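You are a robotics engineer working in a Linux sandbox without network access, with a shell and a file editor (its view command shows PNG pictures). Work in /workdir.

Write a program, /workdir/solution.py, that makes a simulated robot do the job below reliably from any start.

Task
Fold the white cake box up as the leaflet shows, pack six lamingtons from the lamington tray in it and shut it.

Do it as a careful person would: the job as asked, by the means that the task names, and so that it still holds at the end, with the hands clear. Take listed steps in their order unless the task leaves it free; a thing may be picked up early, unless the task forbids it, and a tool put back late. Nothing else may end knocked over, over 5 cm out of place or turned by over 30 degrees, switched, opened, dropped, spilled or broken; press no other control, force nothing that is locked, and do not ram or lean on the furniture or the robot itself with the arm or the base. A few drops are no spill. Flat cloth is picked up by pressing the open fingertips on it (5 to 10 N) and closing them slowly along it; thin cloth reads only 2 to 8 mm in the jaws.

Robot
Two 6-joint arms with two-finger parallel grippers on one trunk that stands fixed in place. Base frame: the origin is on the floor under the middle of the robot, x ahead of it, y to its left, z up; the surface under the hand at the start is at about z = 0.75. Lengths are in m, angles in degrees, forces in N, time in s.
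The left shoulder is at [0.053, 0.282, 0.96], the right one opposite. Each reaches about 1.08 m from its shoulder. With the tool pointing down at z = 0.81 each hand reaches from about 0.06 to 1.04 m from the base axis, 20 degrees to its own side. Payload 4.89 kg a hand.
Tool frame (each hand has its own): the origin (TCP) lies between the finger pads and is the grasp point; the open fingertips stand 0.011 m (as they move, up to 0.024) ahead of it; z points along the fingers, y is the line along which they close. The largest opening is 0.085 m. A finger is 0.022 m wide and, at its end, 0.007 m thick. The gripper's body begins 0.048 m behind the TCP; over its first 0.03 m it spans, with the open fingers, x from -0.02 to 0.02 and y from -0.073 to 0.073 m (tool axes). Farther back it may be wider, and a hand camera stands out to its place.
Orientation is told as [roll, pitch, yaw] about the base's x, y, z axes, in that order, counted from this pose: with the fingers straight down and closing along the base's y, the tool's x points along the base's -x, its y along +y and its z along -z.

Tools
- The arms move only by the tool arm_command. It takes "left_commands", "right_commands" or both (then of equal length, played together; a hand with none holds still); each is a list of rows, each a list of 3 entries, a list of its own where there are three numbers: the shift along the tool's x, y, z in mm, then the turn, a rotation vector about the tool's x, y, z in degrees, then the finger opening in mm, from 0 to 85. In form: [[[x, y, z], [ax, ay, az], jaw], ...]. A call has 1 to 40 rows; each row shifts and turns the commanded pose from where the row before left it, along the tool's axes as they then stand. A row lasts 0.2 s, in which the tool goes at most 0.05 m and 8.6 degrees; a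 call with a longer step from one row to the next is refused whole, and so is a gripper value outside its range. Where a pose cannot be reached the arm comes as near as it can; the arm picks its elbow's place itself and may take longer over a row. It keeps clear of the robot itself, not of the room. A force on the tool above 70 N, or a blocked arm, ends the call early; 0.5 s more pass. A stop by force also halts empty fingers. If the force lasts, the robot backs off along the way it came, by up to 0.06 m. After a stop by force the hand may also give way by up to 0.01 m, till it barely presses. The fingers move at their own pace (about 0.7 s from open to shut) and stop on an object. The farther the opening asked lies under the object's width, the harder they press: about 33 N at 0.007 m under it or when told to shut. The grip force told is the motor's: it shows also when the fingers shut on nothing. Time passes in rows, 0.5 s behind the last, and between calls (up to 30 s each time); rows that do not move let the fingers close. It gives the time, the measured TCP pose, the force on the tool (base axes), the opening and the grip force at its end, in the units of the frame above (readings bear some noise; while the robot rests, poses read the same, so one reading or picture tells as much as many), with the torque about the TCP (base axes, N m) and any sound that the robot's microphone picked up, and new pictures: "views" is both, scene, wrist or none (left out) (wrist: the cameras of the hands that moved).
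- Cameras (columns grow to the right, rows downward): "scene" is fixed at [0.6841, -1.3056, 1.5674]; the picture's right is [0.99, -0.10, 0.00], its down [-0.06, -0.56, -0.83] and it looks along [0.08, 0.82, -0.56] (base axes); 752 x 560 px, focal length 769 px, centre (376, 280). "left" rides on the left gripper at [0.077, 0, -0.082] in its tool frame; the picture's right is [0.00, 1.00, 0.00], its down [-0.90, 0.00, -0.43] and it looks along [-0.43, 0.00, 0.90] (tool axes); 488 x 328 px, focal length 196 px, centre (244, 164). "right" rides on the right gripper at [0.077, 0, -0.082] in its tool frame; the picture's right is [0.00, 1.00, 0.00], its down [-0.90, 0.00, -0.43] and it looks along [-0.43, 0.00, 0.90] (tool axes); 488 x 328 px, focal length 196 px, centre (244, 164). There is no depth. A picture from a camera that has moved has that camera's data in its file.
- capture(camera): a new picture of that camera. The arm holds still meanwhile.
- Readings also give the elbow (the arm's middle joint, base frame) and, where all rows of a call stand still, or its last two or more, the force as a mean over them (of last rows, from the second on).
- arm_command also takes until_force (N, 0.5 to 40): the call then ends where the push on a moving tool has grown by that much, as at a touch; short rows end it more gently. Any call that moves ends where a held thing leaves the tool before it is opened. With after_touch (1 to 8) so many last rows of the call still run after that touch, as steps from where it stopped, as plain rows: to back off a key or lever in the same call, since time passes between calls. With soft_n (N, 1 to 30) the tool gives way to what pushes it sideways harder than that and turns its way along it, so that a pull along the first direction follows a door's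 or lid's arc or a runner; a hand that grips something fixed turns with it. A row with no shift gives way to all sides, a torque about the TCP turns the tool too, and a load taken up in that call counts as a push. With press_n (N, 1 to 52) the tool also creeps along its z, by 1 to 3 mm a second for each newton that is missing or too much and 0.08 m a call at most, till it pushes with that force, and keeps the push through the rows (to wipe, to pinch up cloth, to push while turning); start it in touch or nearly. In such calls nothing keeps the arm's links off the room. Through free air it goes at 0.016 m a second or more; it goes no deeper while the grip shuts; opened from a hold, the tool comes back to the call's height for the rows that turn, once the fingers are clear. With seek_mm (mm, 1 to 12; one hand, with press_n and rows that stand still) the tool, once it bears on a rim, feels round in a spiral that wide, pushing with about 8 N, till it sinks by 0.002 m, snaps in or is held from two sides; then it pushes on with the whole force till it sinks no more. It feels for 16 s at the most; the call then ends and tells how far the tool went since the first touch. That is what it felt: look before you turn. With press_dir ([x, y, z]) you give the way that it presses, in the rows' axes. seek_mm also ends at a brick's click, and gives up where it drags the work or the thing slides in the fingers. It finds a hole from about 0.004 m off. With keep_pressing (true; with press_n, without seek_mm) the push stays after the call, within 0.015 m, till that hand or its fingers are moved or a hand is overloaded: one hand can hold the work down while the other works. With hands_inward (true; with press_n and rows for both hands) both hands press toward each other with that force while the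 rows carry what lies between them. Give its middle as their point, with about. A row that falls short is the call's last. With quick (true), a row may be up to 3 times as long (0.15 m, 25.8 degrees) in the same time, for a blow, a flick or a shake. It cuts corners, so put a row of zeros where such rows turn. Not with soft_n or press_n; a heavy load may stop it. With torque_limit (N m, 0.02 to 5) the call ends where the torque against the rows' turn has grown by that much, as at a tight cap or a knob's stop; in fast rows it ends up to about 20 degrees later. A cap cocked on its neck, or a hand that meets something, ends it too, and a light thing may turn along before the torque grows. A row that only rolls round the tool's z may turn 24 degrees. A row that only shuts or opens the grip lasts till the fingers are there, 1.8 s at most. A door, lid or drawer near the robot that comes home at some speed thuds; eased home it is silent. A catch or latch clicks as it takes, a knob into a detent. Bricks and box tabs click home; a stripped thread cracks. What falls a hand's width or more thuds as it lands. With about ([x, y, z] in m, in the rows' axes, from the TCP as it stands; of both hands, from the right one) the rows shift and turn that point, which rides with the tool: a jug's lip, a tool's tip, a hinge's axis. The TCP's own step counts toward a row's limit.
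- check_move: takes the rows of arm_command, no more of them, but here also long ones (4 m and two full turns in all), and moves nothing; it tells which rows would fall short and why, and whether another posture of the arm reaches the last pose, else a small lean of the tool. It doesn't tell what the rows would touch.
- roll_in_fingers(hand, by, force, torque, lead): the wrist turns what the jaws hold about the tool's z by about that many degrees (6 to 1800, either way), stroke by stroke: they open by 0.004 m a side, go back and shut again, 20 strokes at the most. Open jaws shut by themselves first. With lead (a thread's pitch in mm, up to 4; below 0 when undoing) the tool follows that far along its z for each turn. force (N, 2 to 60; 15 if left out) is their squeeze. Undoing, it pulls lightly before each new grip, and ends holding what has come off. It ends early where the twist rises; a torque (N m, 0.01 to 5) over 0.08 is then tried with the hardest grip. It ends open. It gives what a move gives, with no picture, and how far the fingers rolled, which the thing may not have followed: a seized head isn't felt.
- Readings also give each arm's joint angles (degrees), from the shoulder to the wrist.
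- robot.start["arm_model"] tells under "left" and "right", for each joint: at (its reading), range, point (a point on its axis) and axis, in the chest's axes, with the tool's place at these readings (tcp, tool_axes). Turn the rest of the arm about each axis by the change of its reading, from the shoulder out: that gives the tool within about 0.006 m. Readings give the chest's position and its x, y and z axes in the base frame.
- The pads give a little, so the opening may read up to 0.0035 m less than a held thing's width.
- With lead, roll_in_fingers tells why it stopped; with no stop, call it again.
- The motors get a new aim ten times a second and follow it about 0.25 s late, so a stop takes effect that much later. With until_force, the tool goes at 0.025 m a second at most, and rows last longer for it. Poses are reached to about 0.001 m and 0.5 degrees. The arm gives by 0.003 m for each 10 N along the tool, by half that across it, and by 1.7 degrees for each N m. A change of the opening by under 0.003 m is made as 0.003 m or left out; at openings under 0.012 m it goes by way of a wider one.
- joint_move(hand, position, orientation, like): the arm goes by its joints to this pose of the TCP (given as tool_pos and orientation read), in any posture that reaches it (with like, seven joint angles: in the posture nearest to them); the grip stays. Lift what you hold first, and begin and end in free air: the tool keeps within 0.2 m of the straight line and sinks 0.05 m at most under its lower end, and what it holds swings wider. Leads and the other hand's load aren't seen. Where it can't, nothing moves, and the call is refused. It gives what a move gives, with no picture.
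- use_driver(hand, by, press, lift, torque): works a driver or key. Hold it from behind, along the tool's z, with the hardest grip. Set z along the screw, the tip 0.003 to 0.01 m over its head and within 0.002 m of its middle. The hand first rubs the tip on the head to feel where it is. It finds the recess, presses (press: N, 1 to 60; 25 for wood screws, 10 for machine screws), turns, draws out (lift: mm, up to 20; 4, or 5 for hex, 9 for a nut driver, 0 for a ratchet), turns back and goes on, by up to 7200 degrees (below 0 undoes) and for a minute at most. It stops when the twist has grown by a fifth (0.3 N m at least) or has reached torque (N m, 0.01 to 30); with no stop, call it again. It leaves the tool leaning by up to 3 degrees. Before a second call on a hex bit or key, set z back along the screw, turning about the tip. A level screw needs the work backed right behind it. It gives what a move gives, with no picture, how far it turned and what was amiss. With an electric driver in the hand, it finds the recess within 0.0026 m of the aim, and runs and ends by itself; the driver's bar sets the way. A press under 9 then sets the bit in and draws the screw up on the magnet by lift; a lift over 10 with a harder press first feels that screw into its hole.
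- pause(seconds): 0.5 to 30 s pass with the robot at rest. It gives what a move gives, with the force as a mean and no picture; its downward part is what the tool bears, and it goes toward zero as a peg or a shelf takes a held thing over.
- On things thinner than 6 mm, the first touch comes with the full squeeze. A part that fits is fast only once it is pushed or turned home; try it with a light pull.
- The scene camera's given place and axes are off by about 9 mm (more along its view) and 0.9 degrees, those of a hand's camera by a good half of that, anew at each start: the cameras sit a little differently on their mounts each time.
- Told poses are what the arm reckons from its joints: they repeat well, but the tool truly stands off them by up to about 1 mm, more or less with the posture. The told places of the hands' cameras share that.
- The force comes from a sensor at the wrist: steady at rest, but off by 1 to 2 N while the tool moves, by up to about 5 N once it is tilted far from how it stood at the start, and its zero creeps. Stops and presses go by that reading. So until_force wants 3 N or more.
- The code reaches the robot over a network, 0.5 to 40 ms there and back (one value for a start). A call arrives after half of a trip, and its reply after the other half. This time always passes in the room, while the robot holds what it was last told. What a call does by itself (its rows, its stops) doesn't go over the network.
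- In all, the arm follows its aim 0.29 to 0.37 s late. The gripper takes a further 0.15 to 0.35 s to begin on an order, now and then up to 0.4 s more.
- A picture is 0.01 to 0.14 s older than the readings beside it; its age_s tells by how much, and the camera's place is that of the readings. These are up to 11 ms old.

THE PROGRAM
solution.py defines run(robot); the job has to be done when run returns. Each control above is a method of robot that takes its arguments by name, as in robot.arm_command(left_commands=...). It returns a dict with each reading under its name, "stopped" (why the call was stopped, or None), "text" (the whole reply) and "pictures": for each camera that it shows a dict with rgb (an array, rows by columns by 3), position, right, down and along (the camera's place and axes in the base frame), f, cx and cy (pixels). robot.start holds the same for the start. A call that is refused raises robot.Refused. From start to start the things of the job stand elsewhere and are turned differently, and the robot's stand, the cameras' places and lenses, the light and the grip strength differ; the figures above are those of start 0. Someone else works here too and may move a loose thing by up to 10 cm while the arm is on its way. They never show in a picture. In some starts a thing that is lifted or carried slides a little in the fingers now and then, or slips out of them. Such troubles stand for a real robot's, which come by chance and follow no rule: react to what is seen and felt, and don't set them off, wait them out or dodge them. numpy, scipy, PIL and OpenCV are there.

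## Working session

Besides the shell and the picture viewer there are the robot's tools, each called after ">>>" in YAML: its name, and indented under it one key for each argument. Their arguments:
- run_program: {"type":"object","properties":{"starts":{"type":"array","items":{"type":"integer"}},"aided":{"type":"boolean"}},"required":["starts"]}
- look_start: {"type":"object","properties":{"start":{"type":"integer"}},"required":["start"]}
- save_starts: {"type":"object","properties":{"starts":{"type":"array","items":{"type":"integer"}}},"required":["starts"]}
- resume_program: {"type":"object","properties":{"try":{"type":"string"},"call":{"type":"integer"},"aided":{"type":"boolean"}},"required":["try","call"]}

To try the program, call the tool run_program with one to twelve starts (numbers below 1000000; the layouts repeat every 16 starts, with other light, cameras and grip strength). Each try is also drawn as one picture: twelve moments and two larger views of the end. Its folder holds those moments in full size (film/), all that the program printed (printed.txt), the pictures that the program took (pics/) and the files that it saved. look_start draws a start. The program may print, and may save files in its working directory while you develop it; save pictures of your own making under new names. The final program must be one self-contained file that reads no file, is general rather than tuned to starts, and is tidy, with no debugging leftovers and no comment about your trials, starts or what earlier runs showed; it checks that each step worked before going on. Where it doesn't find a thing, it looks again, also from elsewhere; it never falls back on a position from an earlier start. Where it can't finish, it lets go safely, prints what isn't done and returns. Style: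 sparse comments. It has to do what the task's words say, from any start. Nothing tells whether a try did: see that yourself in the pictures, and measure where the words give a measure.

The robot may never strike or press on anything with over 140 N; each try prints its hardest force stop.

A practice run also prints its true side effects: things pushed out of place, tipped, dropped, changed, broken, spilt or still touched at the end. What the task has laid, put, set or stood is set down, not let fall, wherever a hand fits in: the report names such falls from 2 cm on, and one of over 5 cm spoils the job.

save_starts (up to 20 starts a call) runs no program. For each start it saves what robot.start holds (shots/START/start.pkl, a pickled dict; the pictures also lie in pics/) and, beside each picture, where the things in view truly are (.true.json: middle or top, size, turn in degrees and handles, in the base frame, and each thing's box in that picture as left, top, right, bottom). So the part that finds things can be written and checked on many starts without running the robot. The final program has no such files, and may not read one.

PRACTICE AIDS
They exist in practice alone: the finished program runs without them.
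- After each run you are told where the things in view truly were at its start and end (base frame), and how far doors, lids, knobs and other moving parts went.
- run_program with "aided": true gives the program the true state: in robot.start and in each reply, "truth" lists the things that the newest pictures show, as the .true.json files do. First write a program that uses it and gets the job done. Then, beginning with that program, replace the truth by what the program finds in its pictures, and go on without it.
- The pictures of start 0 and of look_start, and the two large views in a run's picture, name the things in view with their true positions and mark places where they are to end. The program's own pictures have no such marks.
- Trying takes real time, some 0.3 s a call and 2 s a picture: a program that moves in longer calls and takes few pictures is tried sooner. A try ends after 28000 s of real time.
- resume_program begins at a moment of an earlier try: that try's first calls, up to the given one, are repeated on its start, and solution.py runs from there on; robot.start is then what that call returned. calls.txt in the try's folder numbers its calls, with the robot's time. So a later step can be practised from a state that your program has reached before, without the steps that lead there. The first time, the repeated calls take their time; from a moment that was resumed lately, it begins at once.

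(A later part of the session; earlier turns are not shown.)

```bash
cd /workdir && cat dev/job.py
```

```text
FOLD_AT, PACK_AT = Frame(710, -200, TABLE, 90), Frame(710, -85, TABLE, 90)
REST = {'left': Frame(620, 230, TABLE, 180), 'right': Frame(620, -470, TABLE, 180)}
OTHER = dict(zip(HANDS, HANDS[::-1]))
SOFT_GRIP = 36.0
SLOTS = [(u, v) for u in (-31, 20) for v in (-57, 0, 57)]
SIDES, WINGS = ([(name, side) for side in (-1, 1)] for name in ('side', 'wing'))
LOCKED = {'front': 90.0, 'ridge': 87.0, 'inner': 92.0} | dict.fromkeys(SIDES + [('ear', s, e) for s in (-1, 1) for e in (-1, 1)], 89.0)
AJAR = [dict(back=back, lid=lid, flap=59.0) for back, lid in ((25, 0), (38, 15), (50, 30), (50, 50), (70, 55), (90, 55), (90, 72))]
SHUT = dict(back=89.0, lid=89.0, flap=90.0)


def near(a, b, shift=12.0, turn=4.0):
    return np.linalg.norm(a.origin - b.origin) < shift and abs(wrap(a.yaw - b.yaw)) < turn


class Job:
    """The box's frame has u toward its front wall and v toward its right side."""

    def __init__(self, robot):
        self.arms = Arms(robot)
        self.sight = Sight(self.arms)
        self.place, self.locked = FOLD_AT, False
        self.floor = self.tray_shift = 0.0
        self.missed, self.retries = [], 0

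    @property
    def box(self):
        return frame(self.sight.box)

    @property
    def tray(self):
        return frame(self.sight.tray)

    def angle(self, key):
        return self.sight.box.get(key, 0.0)

    def expect(self, angles):
        self.sight.box = self.sight.box | angles

    def over(self, hand, goal, height=110.0):
        """A way up and across to above a pose."""
        level = TABLE + height + 24
        up = self.arms.shifted(hand, Z * max(0.0, level - self.arms.aim[hand][0][2]))
        return [up, (np.r_[goal[0][:2], max(level, goal[0][2])],) + goal[1:]]

    def travel(self, hand, goal, height=110.0):
        """Go over everything to a pose, and feel the last of the way down among the things."""
        a = self.arms
        clear = (np.r_[goal[0][:2], max(goal[0][2], TABLE + 62 + finger_length(goal[2]))],) + goal[1:]
        a.move(hand, self.over(hand, goal, height) + [clear] * (height > 62))
        a.resync(hand)
        if a.aim[hand][0][2] > goal[0][2] + 3:
            check(a.move(hand, [goal], step=5.0, until_force=7), 'something is in the way of the hand')
            a.resync(hand)

    def let_go(self, hand, jaw=30.0):
        a = self.arms
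        a.move(hand, [a.shifted(hand, 0, jaw)])
        a.rise(hand, 70, 45)

    def clear_hands(self):
        a = self.arms
        for hand in HANDS:
            if a.tip(hand)[2] < TABLE + 130:
                if a.opening(hand) > 1.5 and a.holds(hand):
                    a.touch(hand, Z * min(0.0, TABLE + 10 - a.tip(hand)[2]))
                    a.move(hand, [a.shifted(hand, 0, min(85.0, a.opening(hand) + 16))])
                a.rise(hand, 40)
        a.go(**{hand: self.over(hand, REST[hand].pose([0, 0, 230], attitude(0), 85), 170) for hand in HANDS})
        for hand in HANDS:
            a.resync(hand)

    def visit(self, hand, place, at, camera):
        goal = place.pose(at, attitude(camera), 85)
        if np.linalg.norm(goal[0] - self.arms.aim[hand][0]) > 15 or self.arms.aim[hand][2] < 85:
            self.travel(hand, goal, 140)

    def view(self, hand, place, at, camera):
        self.visit(hand, place, at, camera)
        return self.sight.view(hand)

    def look(self, hand, u, z=180.0, camera=90.0, aside=0.0, **what):
        """Find the box again, from elsewhere if need be."""
        aside += (0, 35, -25)[self.retries % 3]
        z = max(z, np.vstack(BOX.polygons(self.sight.box))[:, 2].max() - TABLE + 40)
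        for dv, dz in ((0, 0), (0, 80), (60, 60), (-40, 60)):
            view = self.view(hand, self.box, heading(camera) * 15 + [u, aside + dv, z + dz], camera)
            if self.sight.find_box(hand, view, **what):
                return view
        raise Failed('the box is not to be seen')

    def look_at_tray(self):
        for camera, z in ((180, 210), (130, 260), (220, 300)):
            view = self.view('left', Frame(*self.tray.origin, 0), heading(camera) * 55 + Z * z, camera)
            if self.sight.find_tray('left', view):
                return view
        raise Failed('the tray is not to be seen')

    def find_things(self):
        a, sight = self.arms, self.sight
        views = [sight.view(hand) for hand in HANDS]
        for y in (320, 170, 470, None):
            if sight.survey(sight.view('scene'), views):
                return
            check(y, 'the box and the tray are not to be seen')
            a.go(**{hand: [Frame(660, side * y, TABLE, 180).pose([0, 0, 280], attitude(0), 85)] for hand, side in zip(HANDS, (1, -1))})
            views += [sight.view(hand) for hand in HANDS]

    def tray_edge(self):
        return min(self.tray.out([x, y, 0])[1] for x in (-95, 95) for y in (-135, 135))

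    def slide_tray(self, shift):
        """Slide the tray along the table by its rim."""
        a, tray = self.arms, self.tray
        side = min(range(4), key=lambda k: heading(tray.yaw + 90 * k) @ [1, 0.6, 0])
        R = attitude(wrap(90 * side + tray.yaw - 90, 180) + 180 - tray.yaw)
        rim = heading(90 * side) * [93, 133, 0]
        self.travel('left', tray.pose(rim + Z * 42, R, 30))
        check(a.move('left', [tray.pose(rim + Z * 6, R, 30)], step=4.0, until_force=4), 'something is in the way of the rim')
        a.move('left', [a.shifted('left', 0, 0)] * 2)
        check(1.2 < a.opening('left') < 6, 'the rim was missed')
        a.move('left', [a.shifted('left', Y * shift)], step=10.0)
        self.let_go('left', 24)
        self.sight.tray['y'] += shift
        self.look_at_tray()
        self.tray_shift += np.clip(self.tray.origin[1] - tray.origin[1], *sorted((0.0, shift)))

    def make_room(self):
        self.look_at_tray()
        missing = lambda: FOLD_AT.origin[1] + 225 - self.tray_edge()
        if missing() > 10:
            self.slide_tray(missing())
        check(missing() < 15, 'the tray is in the way')

    def drag_box(self):
        """Slide the open box under two fingertips; it turns with them only over a long way."""
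        a, box = self.arms, self.box
        turn = np.clip(wrap(self.place.yaw - box.yaw), -60, 60)
        ends = np.array([box.origin, self.place.origin])
        via = ends.mean(axis=0)
        while (legs := np.linalg.norm(via - ends, axis=1)).sum() < 5.5 * abs(turn):
            via = via - Y * 5
        R = attitude(wrap(box.yaw + turn / 2 - 90, 180) + 180 - box.yaw - turn / 2)
        self.travel('right', box.pose([0, 0, 12], R, 85))
        check(a.touch('right', -Z * 20), 'nothing is under the fingers')
        a.bear_down('right', 8)
        z = a.aim['right'][0][2] - box.pose([0, 0, 0], R, 85)[0][2]
        stops = Frame(*via, box.yaw + turn * legs[0] / (legs.sum() + 1e-6)), Frame(*self.place.origin, box.yaw + turn)
        a.bear_down('right', 8, [stop.pose([0, 0, z], R, 85) for stop in stops], step=10.0, turn=3.0)
        a.rise('right', 40)
        self.expect(stand(stops[1]))

    def shift_box(self):
        """Slide the box by its finished front wall."""
        a = self.arms
        grip = lambda place, z, jaw: place.pose([70.7, 0, z], attitude(90), jaw)
        self.travel('right', grip(self.box, 68, 30), 150)
        check(a.move('right', [grip(self.box, 25, 30)], step=5.0, until_force=5), 'something is in the way of the front wall')
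        a.move('right', [grip(self.box, 25, 0)] * 2)
        check(5 < a.opening('right') < 13, 'the front wall was missed')
        a.move('right', [grip(self.place, 25.5, 0)], step=12.0, turn=4.0)
        self.let_go('right')
        self.expect(stand(self.place))

    def bring_box(self):
        for _ in range(6):
            self.look('right', -70, 230)
            if near(self.box, self.place):
                return
            if self.locked:
                self.shift_box()
            else:
                self.drag_box()
        raise Failed('the box will not come to its place')

    def locate(self, hand, u, *where, **what):
        """Look at the box, and fetch it first if it is not at its place."""
        view = self.look(hand, u, *where, **what)
        if near(self.box, self.place, 18, 6):
            return view
        self.clear_hands()
        self.bring_box()
        self.clear_hands()
        return self.look(hand, u, *where)

    def square_up(self):
        self.bring_box()
        spots = {'right': ((40, 20, 230, 90), (-140, 0, 270, 180), (-60, 30, 250, 10), (-240, 20, 190, 90)),
                 'left': ((180, 40, 200, 90), (80, 40, 250, 0), (40, 60, 220, 150), (-30, 60, 200, 90))}
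        for hand in spots:
            if hand not in self.sight.mounts:
                self.sight.calibrate(hand, [self.view(hand, self.box, spot[:3], spot[3]) for spot in spots[hand]])
                self.clear_hands()

    def hold(self, hand, u, R, force, look_from, z=3.0, camera=90.0, folds=()):
        """Press the box to the table with one hand while the other watches; `folds` may be done from an earlier attempt."""
        a = self.arms
        self.locate(OTHER[hand], look_from, camera=camera, folds=folds if self.retries else ())
        self.travel(hand, self.box.pose([u, 0, z + 10], R))
        check(a.touch(hand, -Z * 18), 'the box is not under the finger')
        self.look(OTHER[hand], look_from)
        check(np.linalg.norm(self.box.into(a.tip(hand)) - [u, 0, z]) < 9, 'the box has moved')
        a.bear_down(hand, force)

    def feel_table(self, hand, tool):
        """Set the fingers down beside a flat flap; gives the level at which they meet its edge."""
        a, out = self.arms, self.box.R @ tool.crease.out
        level = lambda: self.box.into(a.tip(hand))[2]
        for gap in (6, 12):
            self.travel(hand, tool.pose(tool.crease.point(0, tool.crease.width + gap) + Z * 7, -1, 0, 6), 110 if gap == 6 else 10)
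            zero = a.force(hand)
            if not a.touch(hand, -Z * 12) or level() < self.floor - 1.2:
                # Past the table's edge: close up to the card, where there may still be some table.
                a.move(hand, [a.shifted(hand, Z * (self.floor + 1.5 - level()))])
                met = a.touch(hand, -out * (gap + 5))
                a.move(hand, [a.shifted(hand, out * (1 if met else gap + 5))])
                a.touch(hand, -Z * 4)
                a.resync(hand)
                return level() - 0.3, zero
            if level() < 1.6:
                self.floor = level()
                return self.floor - 0.3, zero
        raise Failed('no room beside the flap')

    def prise(self, hand, tool, angle, push=13.0):
        """Lift a flat flap: one finger raises its edge by friction, then the other takes it from lower down."""
        a, crease = self.arms, tool.crease
        w, out = crease.width, self.box.R @ crease.out
        level, zero = self.feel_table(hand, tool)
        give = push / 3
        for _ in range(4):
            a.move(hand, [tool.pose(crease.point(0, w - give) + Z * level, -1, 0, 6)], step=4.0)
            missing = push - (a.force(hand) - zero) @ out
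            if abs(missing) < 0.2 * push or give > 11:
                break
            give += missing / 3
        sprung = (a.measured(hand)[0] - a.aim[hand][0]) @ out
        crease.at = crease.at + crease.out * (sprung - give) * (missing < 0.6 * push) + Z * level
        rise, lean = 7.0, np.degrees(np.arcsin(6.5 / (2 * tool.REACH)))
        first = np.degrees(rise / w)
        way = [tool.pose(crease.point(first * k, w - sprung), -1, lean * k, 6) for k in (1 / 3, 2 / 3, 1)]
        way += [tool.pose(crease.point(first, w - sprung), -1, lean, 0)]
        for t in np.r_[first, sweep(first, angle, 270 / w)]:
            give = sprung * np.interp(t, [20, 50], [1, 0.15])
            lap = np.interp(t, [60, 90], [6.5, 10])
            way.append(tool.pose(crease.push_point(t, lap) - crease.out * give * (t < 90), 1, lean, -4))
        a.move(hand, way)
        return lean

    def fold(self, key, crease, camera, toward, angle, dwell):
        """Overfold a flap and hold it there, since it springs back by two fifths."""
        a, tool = self.arms, Pusher(self.box, crease, camera, toward)
        lean = self.prise('right', tool, angle)
        a.wait(dwell)
        back = [crease.push_point(t) for t in sweep(angle, 0.55 * angle - 14, 15)]
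        a.move('right', [tool.pose(p, 1, lean, -4) for p in back + [back[-1] + crease.out * 12 + Z * 5]])
        self.expect({key: 0.57 * angle + 1})

    def confirm(self, hand, u, folds, least, what, camera=90.0):
        unseen = folds
        for aside in (0, 50):
            self.look(hand, u, camera=camera, aside=aside, folds=unseen)
            unseen = [key for key in unseen if self.angle(key) <= least]
            if not unseen:
                return
        raise Failed(what + ' did not stay folded')

    def fold_sides(self):
        # Seen from one side, the far flap has the same outline flat as folded; hence the view along the middle.
        self.hold('left', 35, attitude(90, 30, 10), 35, -110, camera=180, folds=SIDES)
        for key, side in zip(SIDES, (-1, 1)):
            if self.angle(key) <= 62:
                self.fold(key, Crease(-15, side * 96.5, side * 90, 55), 90, 180, 136, 7)
                self.sight.springy.add(key)
        self.confirm('right', -70, SIDES, 62, 'a side', 180)

    def ear_pose(self, end, side, angle, gap=0.0, radius=40.0):
        """Upright shut fingers against an ear's outer face; low at first, or the side would tip and jam the ear."""
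        height = np.interp(angle, [50, 100], [16, 30])
        c, s = np.cos(np.radians([SIDE_REST, angle])), np.sin(np.radians([SIDE_REST, angle]))
        up, inward = np.array([0, side * c[0], s[0]]), np.array([0, -side * s[0], c[0]])
        along, normal = end * c[1] * X + s[1] * inward, end * s[1] * X - c[1] * inward
        p = np.array([end * 71, side * 96.5, HALF]) + up * height + along * radius
        R = attitude(90)
        clear = HALF + gap + np.abs(normal @ R[:, :2]) @ [TIP_X, TIP_Y] + max(0.0, -normal[2]) * (54 - height)
        return self.box.pose(p + normal * [1, 1, 0] * clear, R)

    def fold_ears(self, end, angle, dwell, least, hold_at, force):
        """An ear left under `least` degrees would stop the wall that rises behind it."""
        a, ears, least = self.arms, [('ear', side, end) for side in (-1, 1)], least - 2 * self.retries
        self.hold('left', hold_at, attitude(90, 30, 10), force, -15, folds=ears)
        for key, side in zip(ears, (-1, 1)):
            if self.angle(key) <= least:
                self.travel('right', self.ear_pose(end, side, 0, 9), 85)
                check(a.move('right', [self.ear_pose(end, side, t) for t in sweep(-15, angle, 15)], until_force=12), 'an ear jammed')
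                a.wait(dwell)
                a.move('right', [self.ear_pose(end, side, t) for t in sweep(angle, 0.55 * angle - 12, 20)])
                self.expect({key: angle - 68.0, ('side', side): 72.0})
        self.confirm('right', -15, ears, least, 'an ear')
< truncated lines 300-328 >
..., 9), pose(94, 14, 9), pose(96.5, 0, 9), pose(96.5, 0, 9)])
        check(1.2 < a.opening('right') < 6, 'the side was missed')
        self.expect({('side', side): 90.0})

    def straddle(self, roll, radius, jaw=None):
        """One finger on the inner wall's outer face, the other behind the front wall."""
        p = front_point(89, roll, radius)
        jaw = 76.5 - p[0] if jaw is None else jaw
        return self.box.pose(p + X * jaw / 2, attitude(90), jaw)

    def hook_front(self):
        """Stand the front wall up and bend the inner wall over the box."""
        a, wall, roll = self.arms, self.angle('front'), self.angle('ridge') + self.angle('inner')
        shut = lambda p: self.box.pose(p + X * TIP_Y, attitude(90))
        outermost = lambda t: shut(front_point(t, roll, 51.4 * (t + roll <= 90)) - Z * 10)
        start = outermost(wall - 10)
        a.move('left', [(start[0] + self.box.R @ [15, 0, 110],) + start[1:], (start[0] + self.box.R @ [15, 0, 30],) + start[1:], start])
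        a.move('left', [outermost(t) for t in sweep(wall - 10, 90, 8)])
        if roll > 15:
            a.move('left', [a.shifted('left', Z * 55)], step=10.0)
        bends = (90, 15), (90, 30), (90, 45), (89, 60), (88, 72), (87, 84)
        a.move('left', [shut(front_point(t, bend, 44)) for t, bend in bends], step=4.0)

    def squeeze_front(self):
        a = self.arms
        grip = lambda jaw, z: self.box.pose([76 - max(jaw, 9.6) / 2, 0, z], attitude(90), jaw)
        for jaw in (0, 8, 16, 24, 32, 40, 48):
            a.move('left', [self.straddle(88, 44 - jaw / 16, jaw)], step=4.0)
        a.move('left', [self.straddle(roll, r) for roll, r in ((100, 42), (115, 43), (130, 44), (145, 45), (158, 45))], step=4.0)
        for jaw, z in ((20, 14), (16, 16), (12, 18), (0, 19), (0, 17)):
            a.move('left', [grip(jaw, z)], step=4.0)
        for _ in range(4):
            if a.opening('left') < 11:
                break
            a.move('left', [self.box.pose([68, 0, 17], attitude(90), 26)])
            a.move('left', [self.box.pose([68, 0, 10], attitude(90), 26)], step=4.0)
            for jaw, z in ((16, 10), (12, 11), (0, 12)):
                a.move('left', [grip(jaw, z)], step=4.0)
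        check(5 < a.opening('left') < 12, 'the inner wall did not come down')

    def roll_front(self):
        a, sight = self.arms, self.sight
        bent = [dict(front=wall, ridge=roll / 2, inner=roll / 2) for wall, roll in ((38, 0), (45, 40), (50, 80))]
        self.locate('left', 150, guesses=bent + [LOCKED])
        if self.angle('inner') < 75:
            self.pinch_side(-1)
            self.look('left', 150)
            self.hook_front()
            self.let_go('right')
            self.pinch_side(1)
            self.squeeze_front()
            self.let_go('left')
            a.move('left', [self.box.pose([68, 0, 75], attitude(0))])
            a.move('left', [self.box.pose([68, 0, 46], attitude(0))], step=3.0)
            a.rise('left', 40)
            self.let_go('right')
            self.clear_hands()
            self.expect(LOCKED)
            self.look('left', 70, guesses=bent)
        check(self.angle('inner') > 75 and self.angle('front') > 80, 'the front wall did not lock')
        self.expect(LOCKED)
        sight.springy.clear()
        self.place, self.locked = PACK_AT, True

    def fold_lid_flaps(self):
        self.hold('left', -160, attitude(90, 33, 10), 35, -280, camera=180, folds=WINGS + ['flap'])
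        for key, side in zip(WINGS, (-1, 1)):
            if self.angle(key) <= 75:
                self.fold(key, Crease(-213, side * 92.5, side * 90, 47), 90, 180, 163, 5)
        self.confirm('right', -250, WINGS, 75, 'a wing', 180)
        if self.angle('flap') <= 40:
            # Left springy, the flap bears on the front wall and keeps the lid shut.
            self.fold('flap', Crease(-267, 0, 180, 46), 180, 270, 114, 1)
            self.expect({'flap': 59.0})
        self.confirm('right', -300, ['flap'], 40, 'the flap')

    def brace_front(self, force, **what):
        self.hold('left', 77, attitude(0, 20, 0), force, -150, 57, **what)

    def raise_back(self):
        a, chain = self.arms, Crease(-74, 0, 180, 194.5)
        self.brace_front(25, folds=['back'])
        if self.angle('back') <= 12:
            edge = lambda t, r=201.5: self.box.pose(chain.point(t, r), attitude(0, np.interp(t, [5, 70], [45, 15]), 180), 20, TIP_X)
            self.travel('right', edge(5.5, 240))
            a.move('right', [edge(5.5)])
            a.move('right', [edge(t) for t in sweep(5.5, 104, 5)])
            a.wait(2)
            a.move('right', [edge(t) for t in sweep(104, 30, 8)] + [edge(30, 245)])
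            a.rise('right', 50, 25)
            self.expect({'back': 25.0})
            self.sight.springy |= {'back', 'lid'}
        self.confirm('right', -150, ['back'], 12, 'the back wall')

    def slot_cake(self, slot):
        return stand(Frame(*self.box.out([*slot, 3]), self.box.yaw)) | SOLID

    def best_grasp(self, cakes, others):
        """The cake and the way round that leave the fingers most room, and how wide they may open."""
        walls = np.array([self.box.out([u, v, 0]) for u in np.linspace(-69, 66, 15) for v in np.linspace(-95, 95, 20) if u in (-69, 66) or abs(v) == 95])
        square = np.array([[x, y, 0] for x in (-20, -10, 0, 10, 20) for y in (-20, -10, 0, 10, 20)])
        options = []
        for cake in cakes:
            things = np.vstack([walls] + [frame(c).out(square) for c in cakes + others if c is not cake])
            for turn in (0, 90):
                grasp = Frame(*frame(cake).origin, wrap(cake['yaw'] + turn - 150, 180) + 150)
                x, y, _ = np.abs(grasp.into(things)).T
                room = min(y[x < 16].min(initial=99.0), 42.0)
                misses = sum(near(grasp, missed, 20, 30) for missed in self.missed)
                merit = room - 15 * misses - 0.01 * grasp.origin[1] - 0.01 * abs(grasp.yaw - 120)
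                options.append((merit, grasp, np.clip(2 * room - 20, 46, 60)))
        return max(options, key=lambda option: option[0])[1:]

    def foot_level(self, point):
        on_tray = (np.abs(self.tray.into(point))[:2] < [95, 135]).all()
        return TABLE + (4 if on_tray else 3 * (np.abs(self.box.into(point))[:2] < [74, 96]).all())

    def pick(self, grasp, jaw):
        """Take a cake softly; gives where it stood, or nothing if it is gone."""
        a = self.arms
        for _ in range(3):
            grasp = Frame(*grasp.origin[:2], self.foot_level(grasp.origin), grasp.yaw)
            self.travel('left', grasp.pose([0, 0, 66], attitude(0), jaw), 85)
            view = self.sight.view('left')
            cake, score = search(CAKE, stand(grasp) | SOLID, [view], 15, np.arange(-45, 45, 3.0), 'crumb', 1.5, 30)
            if score < 0.2 or cover(view, cake) < 0.6:
                return None
            grasp, moved = frame(cake), np.linalg.norm(frame(cake).origin - grasp.origin)
            if moved < 8:
                break
        a.move('left', [grasp.pose([0, 0, 50], attitude(0), jaw)])
        if a.move('left', [grasp.pose([0, 0, 14], attitude(0), jaw)], step=5.0, until_force=4):
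            a.move('left', [a.shifted('left', 0, SOFT_GRIP)] * 3)
            a.wait(0.5)
            if a.holds('left', 0.55):
                return grasp
        self.missed.append(grasp)
        a.move('left', [a.shifted('left', 0, jaw)])
        a.rise('left', 60, 20)
        return None

    def set_down(self, spot):
        """Lower the held cake onto a spot and leave it there, unless something is in its way."""
        a = self.arms
        a.move('left', [spot.pose([0, 0, 14], attitude(0), SOFT_GRIP)], step=5.0, until_force=3.5, carrying=True)
        if a.tip('left')[2] > spot.origin[2] + 28:
            a.move('left', [a.shifted('left', Z * 30)], step=15.0, carrying=True)
            return False
        a.move('left', [a.shifted('left', 0, 47)] * 2)
        a.rise('left', 70, 20)
        return True

    def carry(self, spot):
        a = self.arms
        a.move('left', self.over('left', spot.pose([0, 0, 14], attitude(0), SOFT_GRIP), 82), step=30.0, carrying=True)
        a.resync('left')

    def put(self, slot, origin):
        box, spot = self.sight.box, frame(self.slot_cake(slot))
        self.carry(spot)
        moved = self.sight.find_box('right', self.sight.view('right')) and not near(self.box, frame(box), 13, 5)
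        if not moved:
            self.sight.box = box
        if moved or not self.set_down(spot):
            self.carry(origin)
            self.set_down(origin)
            raise Failed('the place for the lamington was not free')

    def pack(self):
        for _ in range(12):
            view = self.locate('left', -5, 190, 0)
            free = [slot for slot in SLOTS if cover(view, self.slot_cake(slot)) < 0.55]
            packed = [self.slot_cake(slot) for slot in SLOTS if slot not in free]
            if not free:
                return
            inside = lambda cake: (np.abs(self.box.into(frame(cake).origin))[:2] < [74, 96]).all()
            seen = find_cakes(view, TABLE + 3, packed)
            cakes = list(filter(inside, seen))
            if not cakes:
                cakes = find_cakes(self.look_at_tray(), TABLE + 4, packed)
                cakes = [cake for cake in cakes if np.linalg.norm(frame(cake).origin - self.tray.origin) < 220] or cakes + seen
            check(cakes, 'a lamington is missing')
            self.visit('right', self.box, [-260, 15, 230], 90)
            origin = self.pick(*self.best_grasp(cakes, packed))
            if origin:
                self.put(free[0], origin)
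        raise Failed('the lamingtons are not all in')

    def lid_pose(self, back, lid):
        """Where the right fingers hold a fresh lid at these angles: by its end while it rises, then on its face."""
        hinge, t = lid_hinge(back), back + lid
        if t <= 90:
            return self.box.pose(hinge.push_point(t, 14), attitude(180, 12, 180), 20, -TIP_X)
        R, n = attitude(180, np.interp(t, [90, 130], [12, 25]), 180), (hinge.point(t, 0) - hinge.at) / HALF
        return self.box.pose(hinge.point(t, np.interp(t, [90, 135], [124, 72])) + n * TIP_X * abs(n @ R[:, 0]), R, 20)

    def slack_lid_pose(self, back, lid):
        """A lid that has sprung open bends too soon, so one finger keeps the back wall up by its top."""
        t = back + lid
        jaw, sink = np.interp(t, [110, 140], [0, 60]), np.interp(t, [125, 140], [0, 4]) * (back > 85)
        return self.box.pose(lid_hinge(back).point(t, 9) - Z * sink, attitude(90, min(45.0, 180 - t), 180), jaw, y=-jaw / 2 - 2.5)

    def lower_lid(self):
        """The right hand swings the lid over; the left braces the box, then tucks the flap in."""
        a = self.arms
        self.brace_front(15)
        pose = self.lid_pose if self.angle('lid') < 25 else self.slack_lid_pose
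        back, lid = self.angle('back') - 6, np.clip(self.angle('lid') - 5, 0, 48)
        start = pose(back, lid)
        self.travel('right', (start[0] - self.box.R @ X * 35,) + start[1:], 210)
        way = [start] + [pose(t, lid) for t in sweep(back, 88, 6)] + [pose(90, t) for t in sweep(lid, 54, 6)]
        check(a.move('right', way, until_force=25), 'the lid jammed')
        a.rise('left', 14, 7)
        hook = lambda u, z: self.box.pose([u, 0, z], attitude(0, 10, 0), 20, -TIP_X)
        a.move('left', [a.shifted('left', self.box.R @ [45, 0, 10]), hook(115, 95)])
        a.move('right', [pose(90, t) for t in (57, 60)])
        a.move('left', [hook(u, z) for u, z in ((88, 92), (76, 80), (66, 72), (57, 68))], step=6.0)
        went_in = a.go(left=[hook(u, 66) for u in np.linspace(57.5, 63, 8)], right=[pose(90, t) for t in sweep(60, 80, 2.5)], until_force=14)
        a.move('left', [hook(85, 75)], step=10.0)
        a.move('left', [hook(150, 120)])
        if went_in:
            a.move('right', [pose(90, t) for t in sweep(80, 90.5, 2)], until_force=14)
        a.rise('right', 160, 25)
        self.expect(SHUT)

    def is_shut(self):
        """From above, the walls of the open box have nearly the shut one's outline; the cakes tell them apart."""
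        view = self.look('right', 0, 225, guesses=AJAR + [SHUT])
        down = lambda: self.angle('back') + self.angle('lid') > 168
        if down():
            self.expect(SHUT if np.mean([cover(view, self.slot_cake(slot)) for slot in SLOTS]) < 0.3 else AJAR[0])
        return down()

    def shut(self):
        a = self.arms
        if not self.is_shut():
            self.lower_lid()
            check(self.is_shut(), 'the lid did not stay shut')
        overlap = self.box.out([76, 0, 0])[1] + 25 - (self.tray_edge() - self.tray_shift)
        if self.tray_shift and overlap > 8:
            self.clear_hands()
            push = lambda u: self.box.pose([u, 0, 18], attitude(0, 15, 0), 85, -TIP_X)
            self.travel('left', push(86))
            a.move('left', [push(76 - overlap), push(86 - overlap)], step=10.0)
            self.expect(stand(Frame(*self.box.out([-overlap, 0, 0]), self.box.yaw)))
            self.clear_hands()
            check(self.is_shut(), 'the lid did not stay shut')
        press = lambda z: self.box.pose([40, 0, z], attitude(180), 50)
        self.travel('right', press(75))
        level = a.move('right', [press(57.5)], step=3.0, until_force=12)
        a.rise('right', 40)
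        check(level and self.is_shut(), 'the lid did not go down')

    def return_tray(self):
        if abs(self.tray_shift) > 15:
            self.look_at_tray()
            self.slide_tray(-self.tray_shift)
        check(abs(self.tray_shift) <= 15, 'the tray did not slide back')


STEPS = (('finding the things', Job.find_things), ('making room', Job.make_room), ('laying the box straight', Job.square_up),
         ('folding the sides', Job.fold_sides), ('folding the back ears', Job.fold_back_ears), ('folding the front ears', Job.fold_front_ears),
         ('raising the front wall', Job.raise_front), ('locking the front wall', Job.roll_front), ('folding the lid flaps', Job.fold_lid_flaps),
         ('raising the back wall', Job.raise_back), ('packing', Job.pack), ('shutting the lid', Job.shut), ('putting the tray back', Job.return_tray))


def attempt(job, step):
    """Run a step and clear the hands; gives the reason if it failed."""
    try:
        try:
            step(job)
        finally:
            job.clear_hands()
    except (Failed, job.arms.robot.Refused) as why:
        return why


def run(robot):
    job = Job(robot)
    for n, (name, step) in enumerate(STEPS):
        for retries in range(6 if step is Job.pack else 4):
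            job.retries = retries
            why = attempt(job, step)
            if why is None:
                break
            print(f'{name}: {why}')
        else:
            print('Not done: ' + ', '.join(name for name, _ in STEPS[n:]))
            return
    print('The box is folded, packed and shut.')
```

```bash
cd /workdir && cat dev/model.py
```

```text
TABLE = 750.0


def unit(v):
    return v / np.linalg.norm(v, axis=-1, keepdims=True)


def wrap(deg, period=360.0):
    return (deg + period / 2) % period - period / 2


def taper(*steps):
    """An outline that is the same left and right, from (length, half width) pairs."""
    return [(s, -t) for s, t in steps] + [(s, t) for s, t in steps[::-1]]


class Shape:
    """Convex panels, each hinged to an earlier one: name -> (parent, place, heading, outline).

    A state is a dict of x, y, z, yaw and the fold angle of each panel."""

    def __init__(self, panels, half=0.0, spacing=5.0):
        self.panels, self.half, self.names = panels, half, list(panels)
        self.turned = {name: rot(Z, panel[2]) for name, panel in panels.items()}
        self.corners = [np.array(panel[3], float) for panel in panels.values()]
        self.walls = np.zeros((len(panels), max(map(len, self.corners)), 3))
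        samples = []
        for i, corners in enumerate(self.corners):
            for j, (a, b) in enumerate(zip(corners, np.roll(corners, -1, axis=0))):
                normal = unit(np.array([b[1] - a[1], a[0] - b[0]]))
                normal *= np.sign(normal @ (a - corners.mean(axis=0)))
                self.walls[i, j] = *normal, -normal @ a
                n = int(round(np.linalg.norm(b - a) / spacing))
                samples += [(i, *(a + (b - a) * (k + 0.5) / n), *normal) for k in range(n)]
        samples = np.array(samples)
        self.owner, self.spot, self.normal = samples[:, 0].astype(int), samples[:, 1:3], samples[:, 3:]
        flat = self.frames(dict(x=0, y=0, z=0, yaw=0))
        beside = self.points(flat, self.spot + self.normal * 0.8, 0.0)
        self.cut = np.isinf(self.hits(flat, Z * 1e4, beside)) & (half > 0)

    def frames(self, state):
        R, p = {None: rot(Z, state['yaw'])}, {None: np.array([state['x'], state['y'], state['z']], float)}
        for name, (parent, place, _, _) in self.panels.items():
            c, s = np.cos(np.radians(state.get(name, 0.0))), np.sin(np.radians(state.get(name, 0.0)))
            p[name] = p[parent] + R[parent] @ place
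            R[name] = R[parent] @ self.turned[name] @ np.array([[c, 0, -s], [0, 1, 0], [s, 0, c]])
        return np.array([R[n] for n in self.names]), np.array([p[n] for n in self.names])

    def points(self, frames, spot, lift):
        R, p = frames
        return p[self.owner] + np.einsum('nij,nj->ni', R[self.owner], np.c_[spot, lift + 0 * self.owner])

    def hits(self, frames, eye, points):
        """How far along each ray the first panel lies; the point itself is at 1."""
        R, p = frames
        start, ray = np.einsum('pi,pij->pj', eye - p, R)[:, None], (points - eye) @ R
        t = -start[..., 2] / (ray[..., 2] + 1e-9)
        at = start + t[..., None] * ray
        at[..., 2] = 1
        inside = (at @ self.walls.transpose(0, 2, 1)).max(axis=2) <= 0
        return np.where(inside & (t > 0), t, np.inf).min(axis=0)

    def edges(self, state, view):
        """The edge samples that should show, their faces' side, their pixels and their outward normals there."""
        frames = R, p = self.frames(state)
        side = np.sign(np.einsum('pi,pi->p', view.eye - p, R[:, :, 2]))[self.owner]
        at = self.points(frames, self.spot, side * self.half)
        out = self.points(frames, self.spot + self.normal, side * self.half) - at
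        face, back = R[self.owner, :, 2] * side[:, None], unit(view.eye - at)
        cut = self.cut & (np.sum(out * back, axis=1) > 0.5)
        slant = np.sum(face * back, axis=1)
        bare = np.isinf(self.hits(frames, view.eye, at + out * 1.5 / np.maximum(slant, 0.2)[:, None] - face * self.half))
        shown = self.hits(frames, view.eye, at) > 0.985
        pixel = view.project(at)
        along = unit(view.project(at + np.cross(face, out)) - pixel + 1e-9)
        normal = along[:, ::-1] * [1, -1]
        normal *= np.sign(np.sum(normal * (view.project(at + out - face * cut[:, None]) - pixel), axis=1))[:, None]
        keep = shown & (cut | bare & (slant > 0.2)) & (view.sample(view.usable, pixel) > 0.5)
        return keep, side * self.half, pixel, normal

    def polygons(self, state):
        return [p + corners @ R[:, :2].T for R, p, corners in zip(*self.frames(state), self.corners)]


def block(length, width, height, spacing):
    panels = {'top': (None, (0, 0, height), 0, taper((-length / 2, width / 2), (length / 2, width / 2)))}
    for k in range(4):
        far, wide = (width, length) if k % 2 else (length, width)
        panels[k] = ('top', heading(90 * k) * far / 2, 90 * k, taper((0, wide / 2), (height, wide / 2)))
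    return Shape(panels, 0.0, spacing)


def blank():
    panels = {
        'base': (None, (0, 0, HALF), 0, taper((-74, 96.5), (74, 96.5))),
        'front': ('base', (74, 0, 0), 0, taper((0, 96.5), (55, 96.5))),
        'ridge': ('front', (55, 0, 0), 0, taper((0, 93), (6.6, 93))),
        'inner': ('ridge', (6.6, 0, 0), 0, taper((0, 93), (51.4, 90.5))),
        'back': ('base', (-74, 0, 0), 180, taper((0, 96.5), (55, 96.5))),
        'lid': ('back', (55, 0, 0), 0, taper((0, 94), (138, 94))),
        'flap': ('lid', (138, 0, 0), 0, taper((0, 88), (46, 76)))}
    ear = [(0, 3.5), (58, 3.5), (58, 41.5), (39, 51.5), (0, 51.5)]
    wing = [(0, 6), (9, 7.5), (18, 13), (27.5, 23), (37, 38), (47, 56), (47, 110.5), (0, 129.5)]
    for side in (-1, 1):
        panels['side', side] = ('base', (0, side * 96.5, 0), side * 90, taper((0, 71), (55, 71)))
        panels['wing', side] = ('lid', (0, -side * 92.5, 0), -side * 90, [(d, side * s) for d, s in wing])
        for end in (-1, 1):
            panels['ear', side, end] = (('side', side), (0, -side * end * 71, 0), -side * end * 90, [(s, side * end * t) for s, t in ear])
    return Shape(panels, HALF)


BOX, TRAY, CAKE, ROOMY = blank(), block(183, 263, 10, 6.0), block(40, 40, 30, 10.0), block(47, 47, 30, 10.0)
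SOLID = dict.fromkeys(range(4), -90.0)
POSE = dict(x=30.0, y=30.0, yaw=10.0)


class View:
    """A picture with the maps that the fits read: `pale` and `plain` mark card, `dull` the tray, `crumb` cake."""

    def __init__(self, picture, mount, hand=()):
        self.picture = picture
        self.remount(mount)
        red, green, blue = cv2.split(cv2.GaussianBlur(picture['rgb'].astype(np.float32), (0, 0), 0.8))
        ratio = cv2.blur(blue, (3, 3)) / (cv2.blur(red, (3, 3)) + 1)
        wood = (red > np.percentile(red, 55)) & (ratio < 0.7)
        light, limit = (np.median(red[wood]), np.median(ratio[wood]) + 0.14) if wood.any() else (200.0, 0.69)
        self.pale = np.float32((blue - limit * red) / (cv2.GaussianBlur(red, (0, 0), 5) + 0.1 * light) / 0.14)
        clear = np.zeros_like(red)
        clear[3:-3, 3:-3] = 1
        for part in hand:
            self.blot(clear, part)
        dark = cv2.morphologyEx(np.uint8(red < 0.2 * light), cv2.MORPH_OPEN, np.ones((6, 6)))
        self.usable = clear * (cv2.dilate(dark, np.ones((7, 7))) == 0)
        self.plain = np.float32(np.clip((ratio - limit) / 0.06, -1, 1) * self.usable)
        self.dull = np.float32(np.clip(np.maximum((ratio - limit) / 0.06, (0.6 - red / light) / 0.1), -1, 1) * clear)
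        dx, dy = np.gradient(np.log(green + 0.15 * light))
        xx, xy, yy = (cv2.GaussianBlur(t, (0, 0), 2.2) for t in (dx * dx, dx * dy, dy * dy))
        speckle = np.sqrt(np.maximum((xx + yy) / 2 - np.hypot((xx - yy) / 2, xy), 0)) * clear
        speckle *= cv2.erode(2 * green - red, np.ones((9, 9))) < 0.5 * light
        level = np.clip(0.35 * np.percentile(speckle, 99.5), 0.02, 0.04)
        self.crumb = np.float32(np.clip((speckle / level - 1) * 2.5, -1, 1) * clear)

    def blot(self, image, points):
        hull = cv2.convexHull(np.int32(np.clip(self.project(points), -5000, 5000)))
        cv2.fillConvexPoly(image, hull, 0)

    def remount(self, mount):
        axes = np.array([self.picture[k] for k in ('right', 'down', 'along')], float)
        self.eye = np.array(self.picture['position']) * 1000 + mount[:3] @ axes
        self.axes = Rot.from_rotvec(mount[3:], degrees=True).as_matrix() @ axes

    def project(self, points):
        d = (points - self.eye) @ self.axes.T
        return d[..., :2] / np.maximum(d[..., 2:], 1e-3) * self.picture['f'] + [self.picture['cx'] - 0.5, self.picture['cy'] - 0.5]

    def sample(self, image, pixels):
        grid = np.float32(np.clip(pixels, -1e4, 1e4)).reshape(len(pixels), -1, 2)
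        return cv2.remap(image, grid, None, cv2.INTER_LINEAR).reshape(pixels.shape[:-1])

    def steps(self, image, pixel, normal, offsets):
        """How much the image falls across each edge, at these offsets along its normal."""
        at = pixel[:, None] + offsets[:, None] * normal[:, None]
        along = normal[:, None, ::-1] * [1.5, -1.5]
        side = lambda s: sum(self.sample(image, at + s * normal[:, None] + k * along) for k in (-1, 0, 1)) / 3
        return (side(-1.5) - side(1.5)) * self.sample(self.usable, at)


def match(shape, state, view, channel, reach):
    """The edge samples for which the picture has an edge within reach, and where it lies."""
    keep, lift, pixel, normal = shape.edges(state, view)
    offsets = np.arange(-reach - 1, reach + 1.1, 0.5)
    fall = view.steps(getattr(view, channel), pixel, normal, offsets)
    best = np.argmax(np.tanh(fall / 1.5) * (1 - 0.4 * (offsets / (reach + 1)) ** 2), axis=1)
    peak = fall[np.arange(len(best)), best]
    weight = np.maximum(fall - 0.6 * peak[:, None], 0) * (np.abs(offsets - offsets[best][:, None]) <= 2) + 1e-9
    offset = weight @ offsets / weight.sum(axis=1)
    found = keep & (peak > 0.35) & (np.abs(offset) < reach)
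    return found, keep, lift, pixel + normal * offset[:, None], normal, np.minimum(peak, 1.2)


class Fit:
    def __init__(self, state, mount, found, expected):
        self.state, self.mount = state, mount
        self.share, self.merit = found / expected, found - 0.6 * (expected - found)


def fit(shape, state, views, spread, channel='pale', reaches=(9, 6, 4, 3, 2.5), mount=None):
    """Move the state's keys in `spread`, and a camera's mount if given, onto the pictures' edges."""
    keys = list(spread)
    start = np.array([state.get(k, 0.0) for k in keys] + ([] if mount is None else list(mount)))
    sigma = np.array(list(spread.values()) + ([] if mount is None else [3.5, 3.5, 9.0, 0.45, 0.45, 0.45]))

    def unpack(x):
        if mount is not None:
            for view in views:
                view.remount(x[-6:])
        return {**state, **dict(zip(keys, x))}

    def misses(x):
        frames = shape.frames(unpack(x))
        return np.concatenate([np.sum((view.project(shape.points(frames, shape.spot, lift)) - target) * normal, axis=1)[found]
                               for view, (found, _, lift, target, normal, _) in zip(views, matches)])

    x = start.copy()
    for reach in reaches:
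        matches = [match(shape, unpack(x), view, channel, reach) for view in views]
        miss, strength = misses(x), np.concatenate([m[5][m[0]] for m in matches])
        J = np.array([(misses(x + d) - miss) / 0.05 for d in np.eye(len(x)) * 0.05]).T
        step = np.zeros(len(x))
        for scale in (reach / 2, reach / 3, reach / 4):
            w = 0.5 * strength / (1 + ((miss + J @ step) / scale) ** 2)
            step = np.linalg.solve(J.T * w @ J + np.diag(sigma ** -2.0), (start - x) / sigma ** 2 - J.T @ (w * miss))
        x = x + step
    return Fit(unpack(x), x[-6:], np.sum(np.abs(miss + J @ step) < 1.5), max(sum(m[1].sum() for m in matches), 50))


def scan(shape, state, view, key):
    """The value of one angle at which the most edges are borne out."""
    def score(angle):
        keep, _, pixel, normal = shape.edges({**state, key: angle}, view)
        fall = view.steps(view.pale, pixel, normal, np.array([-1.0, 0.0, 1.0])).max(axis=1)
        return np.sum(np.clip(fall[keep] / 0.8, 0, 1) - 0.3) - min(2.0, 0.1 * abs(angle - state.get(key, 0.0)))
    return max(np.arange(0, 102, 2.0), key=score)


def ground(views, channel, centre, reach, cell):
    """A map seen from straight above on the level plane through a point, and its cells' places."""
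    steps = np.arange(-reach, reach + 1) * cell
    grid = np.stack(np.meshgrid(steps, steps, [0.0]), axis=-1)[:, :, 0] + centre
    return np.clip(sum(view.sample(getattr(view, channel), view.project(grid)) for view in views), -1, 1), grid


def search(shape, state, views, reach, turns, channel='plain', cell=5.0, height=0.0):
    """The place and turn near a state at which the shape best covers a map; also how well, up to 1."""
    eye, centre = views[0].eye, np.array([state['x'], state['y'], state['z'] + height])

    def shadows(yaw):
        cast = [eye + (p - eye) * ((centre[2] - eye[2]) / (p[:, 2:] - eye[2])) for p in shape.polygons({**state, 'yaw': yaw})]
        return [(p - centre)[:, :2] / cell for p in cast]

    size = int(max(np.linalg.norm(p, axis=1).max() for p in shadows(state['yaw']))) + 10
    image, grid = ground(views, channel, centre, int(reach / cell) + size, cell)
    best = state, -1.0
    for yaw in state['yaw'] + turns:
        mask = np.zeros((2 * size + 1,) * 2, np.float32)
        for p in shadows(yaw):
            cv2.fillPoly(mask, [np.int32((p + size) * 8)], 1, shift=3)
        kernel = mask - cv2.GaussianBlur(mask, (0, 0), 3.5)
        _, top, _, (i, j) = cv2.minMaxLoc(cv2.matchTemplate(image, kernel / np.abs(kernel).sum(), cv2.TM_CCORR))
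        if top > best[1]:
            best = {**state, 'x': grid[j + size, i + size, 0], 'y': grid[j + size, i + size, 1], 'yaw': yaw}, top
    return best


def cover(view, cake):
    """How speckled the top of a cake would be, from -1 to 1."""
    return ground([view], 'crumb', [cake['x'], cake['y'], cake['z'] + 30], 6, 2.5)[0].mean()


def find_cakes(view, foot, known=()):
    """The cakes in a picture, apart from known ones."""
    crumb, cakes = view.crumb.copy(), []
    forget = lambda cake: view.blot(view.crumb, np.vstack(ROOMY.polygons(cake)))
    for cake in known:
        forget(cake)
    for _ in range(12):
        image, grid = ground([view], 'crumb', [*view.eye[:2], foot + 30], 120, 3.0)
        _, top, _, (i, j) = cv2.minMaxLoc(cv2.blur(image, (13, 13)))
        if top < 0.35:
            break
        guess = dict(x=grid[j, i, 0], y=grid[j, i, 1], z=foot, yaw=0.0) | SOLID
        cake, score = search(CAKE, guess, [view], 15, np.arange(0, 90, 5.0), 'crumb', 1.5, 30)
        if score > 0.17 and cover(view, cake) > 0.6:
            cakes.append(cake)
            forget(cake)
        view.blot(view.crumb, CAKE.polygons(guess)[0])
    view.crumb = crumb
    return cakes


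def hand_parts(p, R, jaw, whole):
    """Rough solids around a hand's fingers and knuckles, and perhaps its body."""
    tip, y = finger_length(jaw), jaw / 2
    parts = [[(14, y - 3, tip + 3), (14, y + 11, tip + 3), (16, y - 3, -20), (16, y + 20, -20)],
             [(22, y - 5, -18), (22, y + 42, -18), (22, y - 16, -55), (22, y + 48, -55)]]
    parts = [[(a * x, b * w, z) for x, w, z in part for a in (-1, 1)] for part in parts for b in (-1, 1)]
    if whole:
        parts.append([(x, w, z) for x in (-45, 45) for w in (-55, 55) for z in (-45, -200)])
        parts.append([(x, w, z) for x in (45, 105) for w in (-28, 28) for z in (-65, -130)])
    return [p + np.array(part) @ R.T for part in parts]


def frame(state):
    return Frame(state['x'], state['y'], state['z'], state['yaw'])


def stand(place, **more):
    return dict(zip('xyz', place.origin), yaw=place.yaw, **more)


class Sight:
    """What is known of the box, the tray and the hand cameras' mounts."""

    def __init__(self, arms):
        self.arms, self.mounts = arms, {}
        self.box = self.tray = None
        self.springy = set()

    def view(self, camera):
        a = self.arms
        picture = a.robot.capture(camera=camera)['pictures'][camera]
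        hands = [part for h in HANDS for part in hand_parts(*a.measured(h), a.opening(h), h != camera)]
        return View(picture, self.mounts.get(camera, np.zeros(6)), hands)

    def survey(self, scene, views):
        """Find the flat box and the full tray anywhere ahead."""
        middle = Frame(750, 0, TABLE, 0)
        self.box, score = search(BOX, stand(middle), views + [scene], 500, np.arange(0, 360, 4.0))
        cakes = np.array([frame(cake).origin for view in views for cake in find_cakes(view, TABLE + 4)])
        if score < 0.35 or not len(cakes):
            return False
        x, y, _ = cakes[np.argmin(np.linalg.norm(cakes[:, None] - cakes, axis=2).sum(axis=1))]
        self.tray, score = search(TRAY, stand(Frame(x, y, TABLE, 0)) | SOLID, views + [scene], 130, np.arange(0, 180, 4.0), 'dull')
        return score > 0.3

    def fit(self, shape, state, hand, view, angles=(), **options):
        """Until a camera is calibrated, its mount may give as well."""
        mount = None if hand in self.mounts else np.zeros(6)
        return fit(shape, state, [view], POSE | dict.fromkeys(angles, 6.0), mount=mount, **options)

    def calibrate(self, hand, views):
        best = fit(BOX, self.box, views, POSE, reaches=(12, 9, 6, 4, 3, 2.5, 2.5), mount=np.zeros(6))
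        check(best.share > 0.65, 'the views of the flat box disagree')
        self.box, self.mounts[hand] = best.state, best.mount

    def find_tray(self, hand, view):
        guess, score = search(TRAY, self.tray, [view], 130, np.arange(-90, 90, 3.0), 'dull')
        best = self.fit(TRAY, guess, hand, view, channel='dull')
        if score > 0.4 and best.share > 0.45:
            self.tray = best.state
        return self.tray is best.state

    def find_box(self, hand, view, folds=(), guesses=()):
        """Follow the box from its last state: the angles in `folds` are measured anew, `guesses` are other likely angles."""
        starts = [self.box] + [self.box | guess for guess in guesses]
        starts += [search(BOX, start, [view], 130, np.arange(-45, 46, 3.0))[0] for start in starts]
        fits = [self.fit(BOX, self.box, hand, view, self.springy, reaches=(3, 3, 2.5))]
        fits += [self.fit(BOX, start, hand, view, self.springy) for start in starts]
        best = max(fits, key=lambda f: f.merit + 4 * (f in fits[:2]))
        for key in folds:
            angle = scan(BOX, best.state, view, key)
            if abs(angle - best.state.get(key, 0.0)) > 12:
                best = self.fit(BOX, best.state | {key: angle}, hand, view, self.springy)
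        if folds:
            best = self.fit(BOX, best.state, hand, view, self.springy | set(folds), reaches=(4, 3, 2.5))
        if best.share > 0.45:
            self.box = best.state
        return self.box is best.state
```

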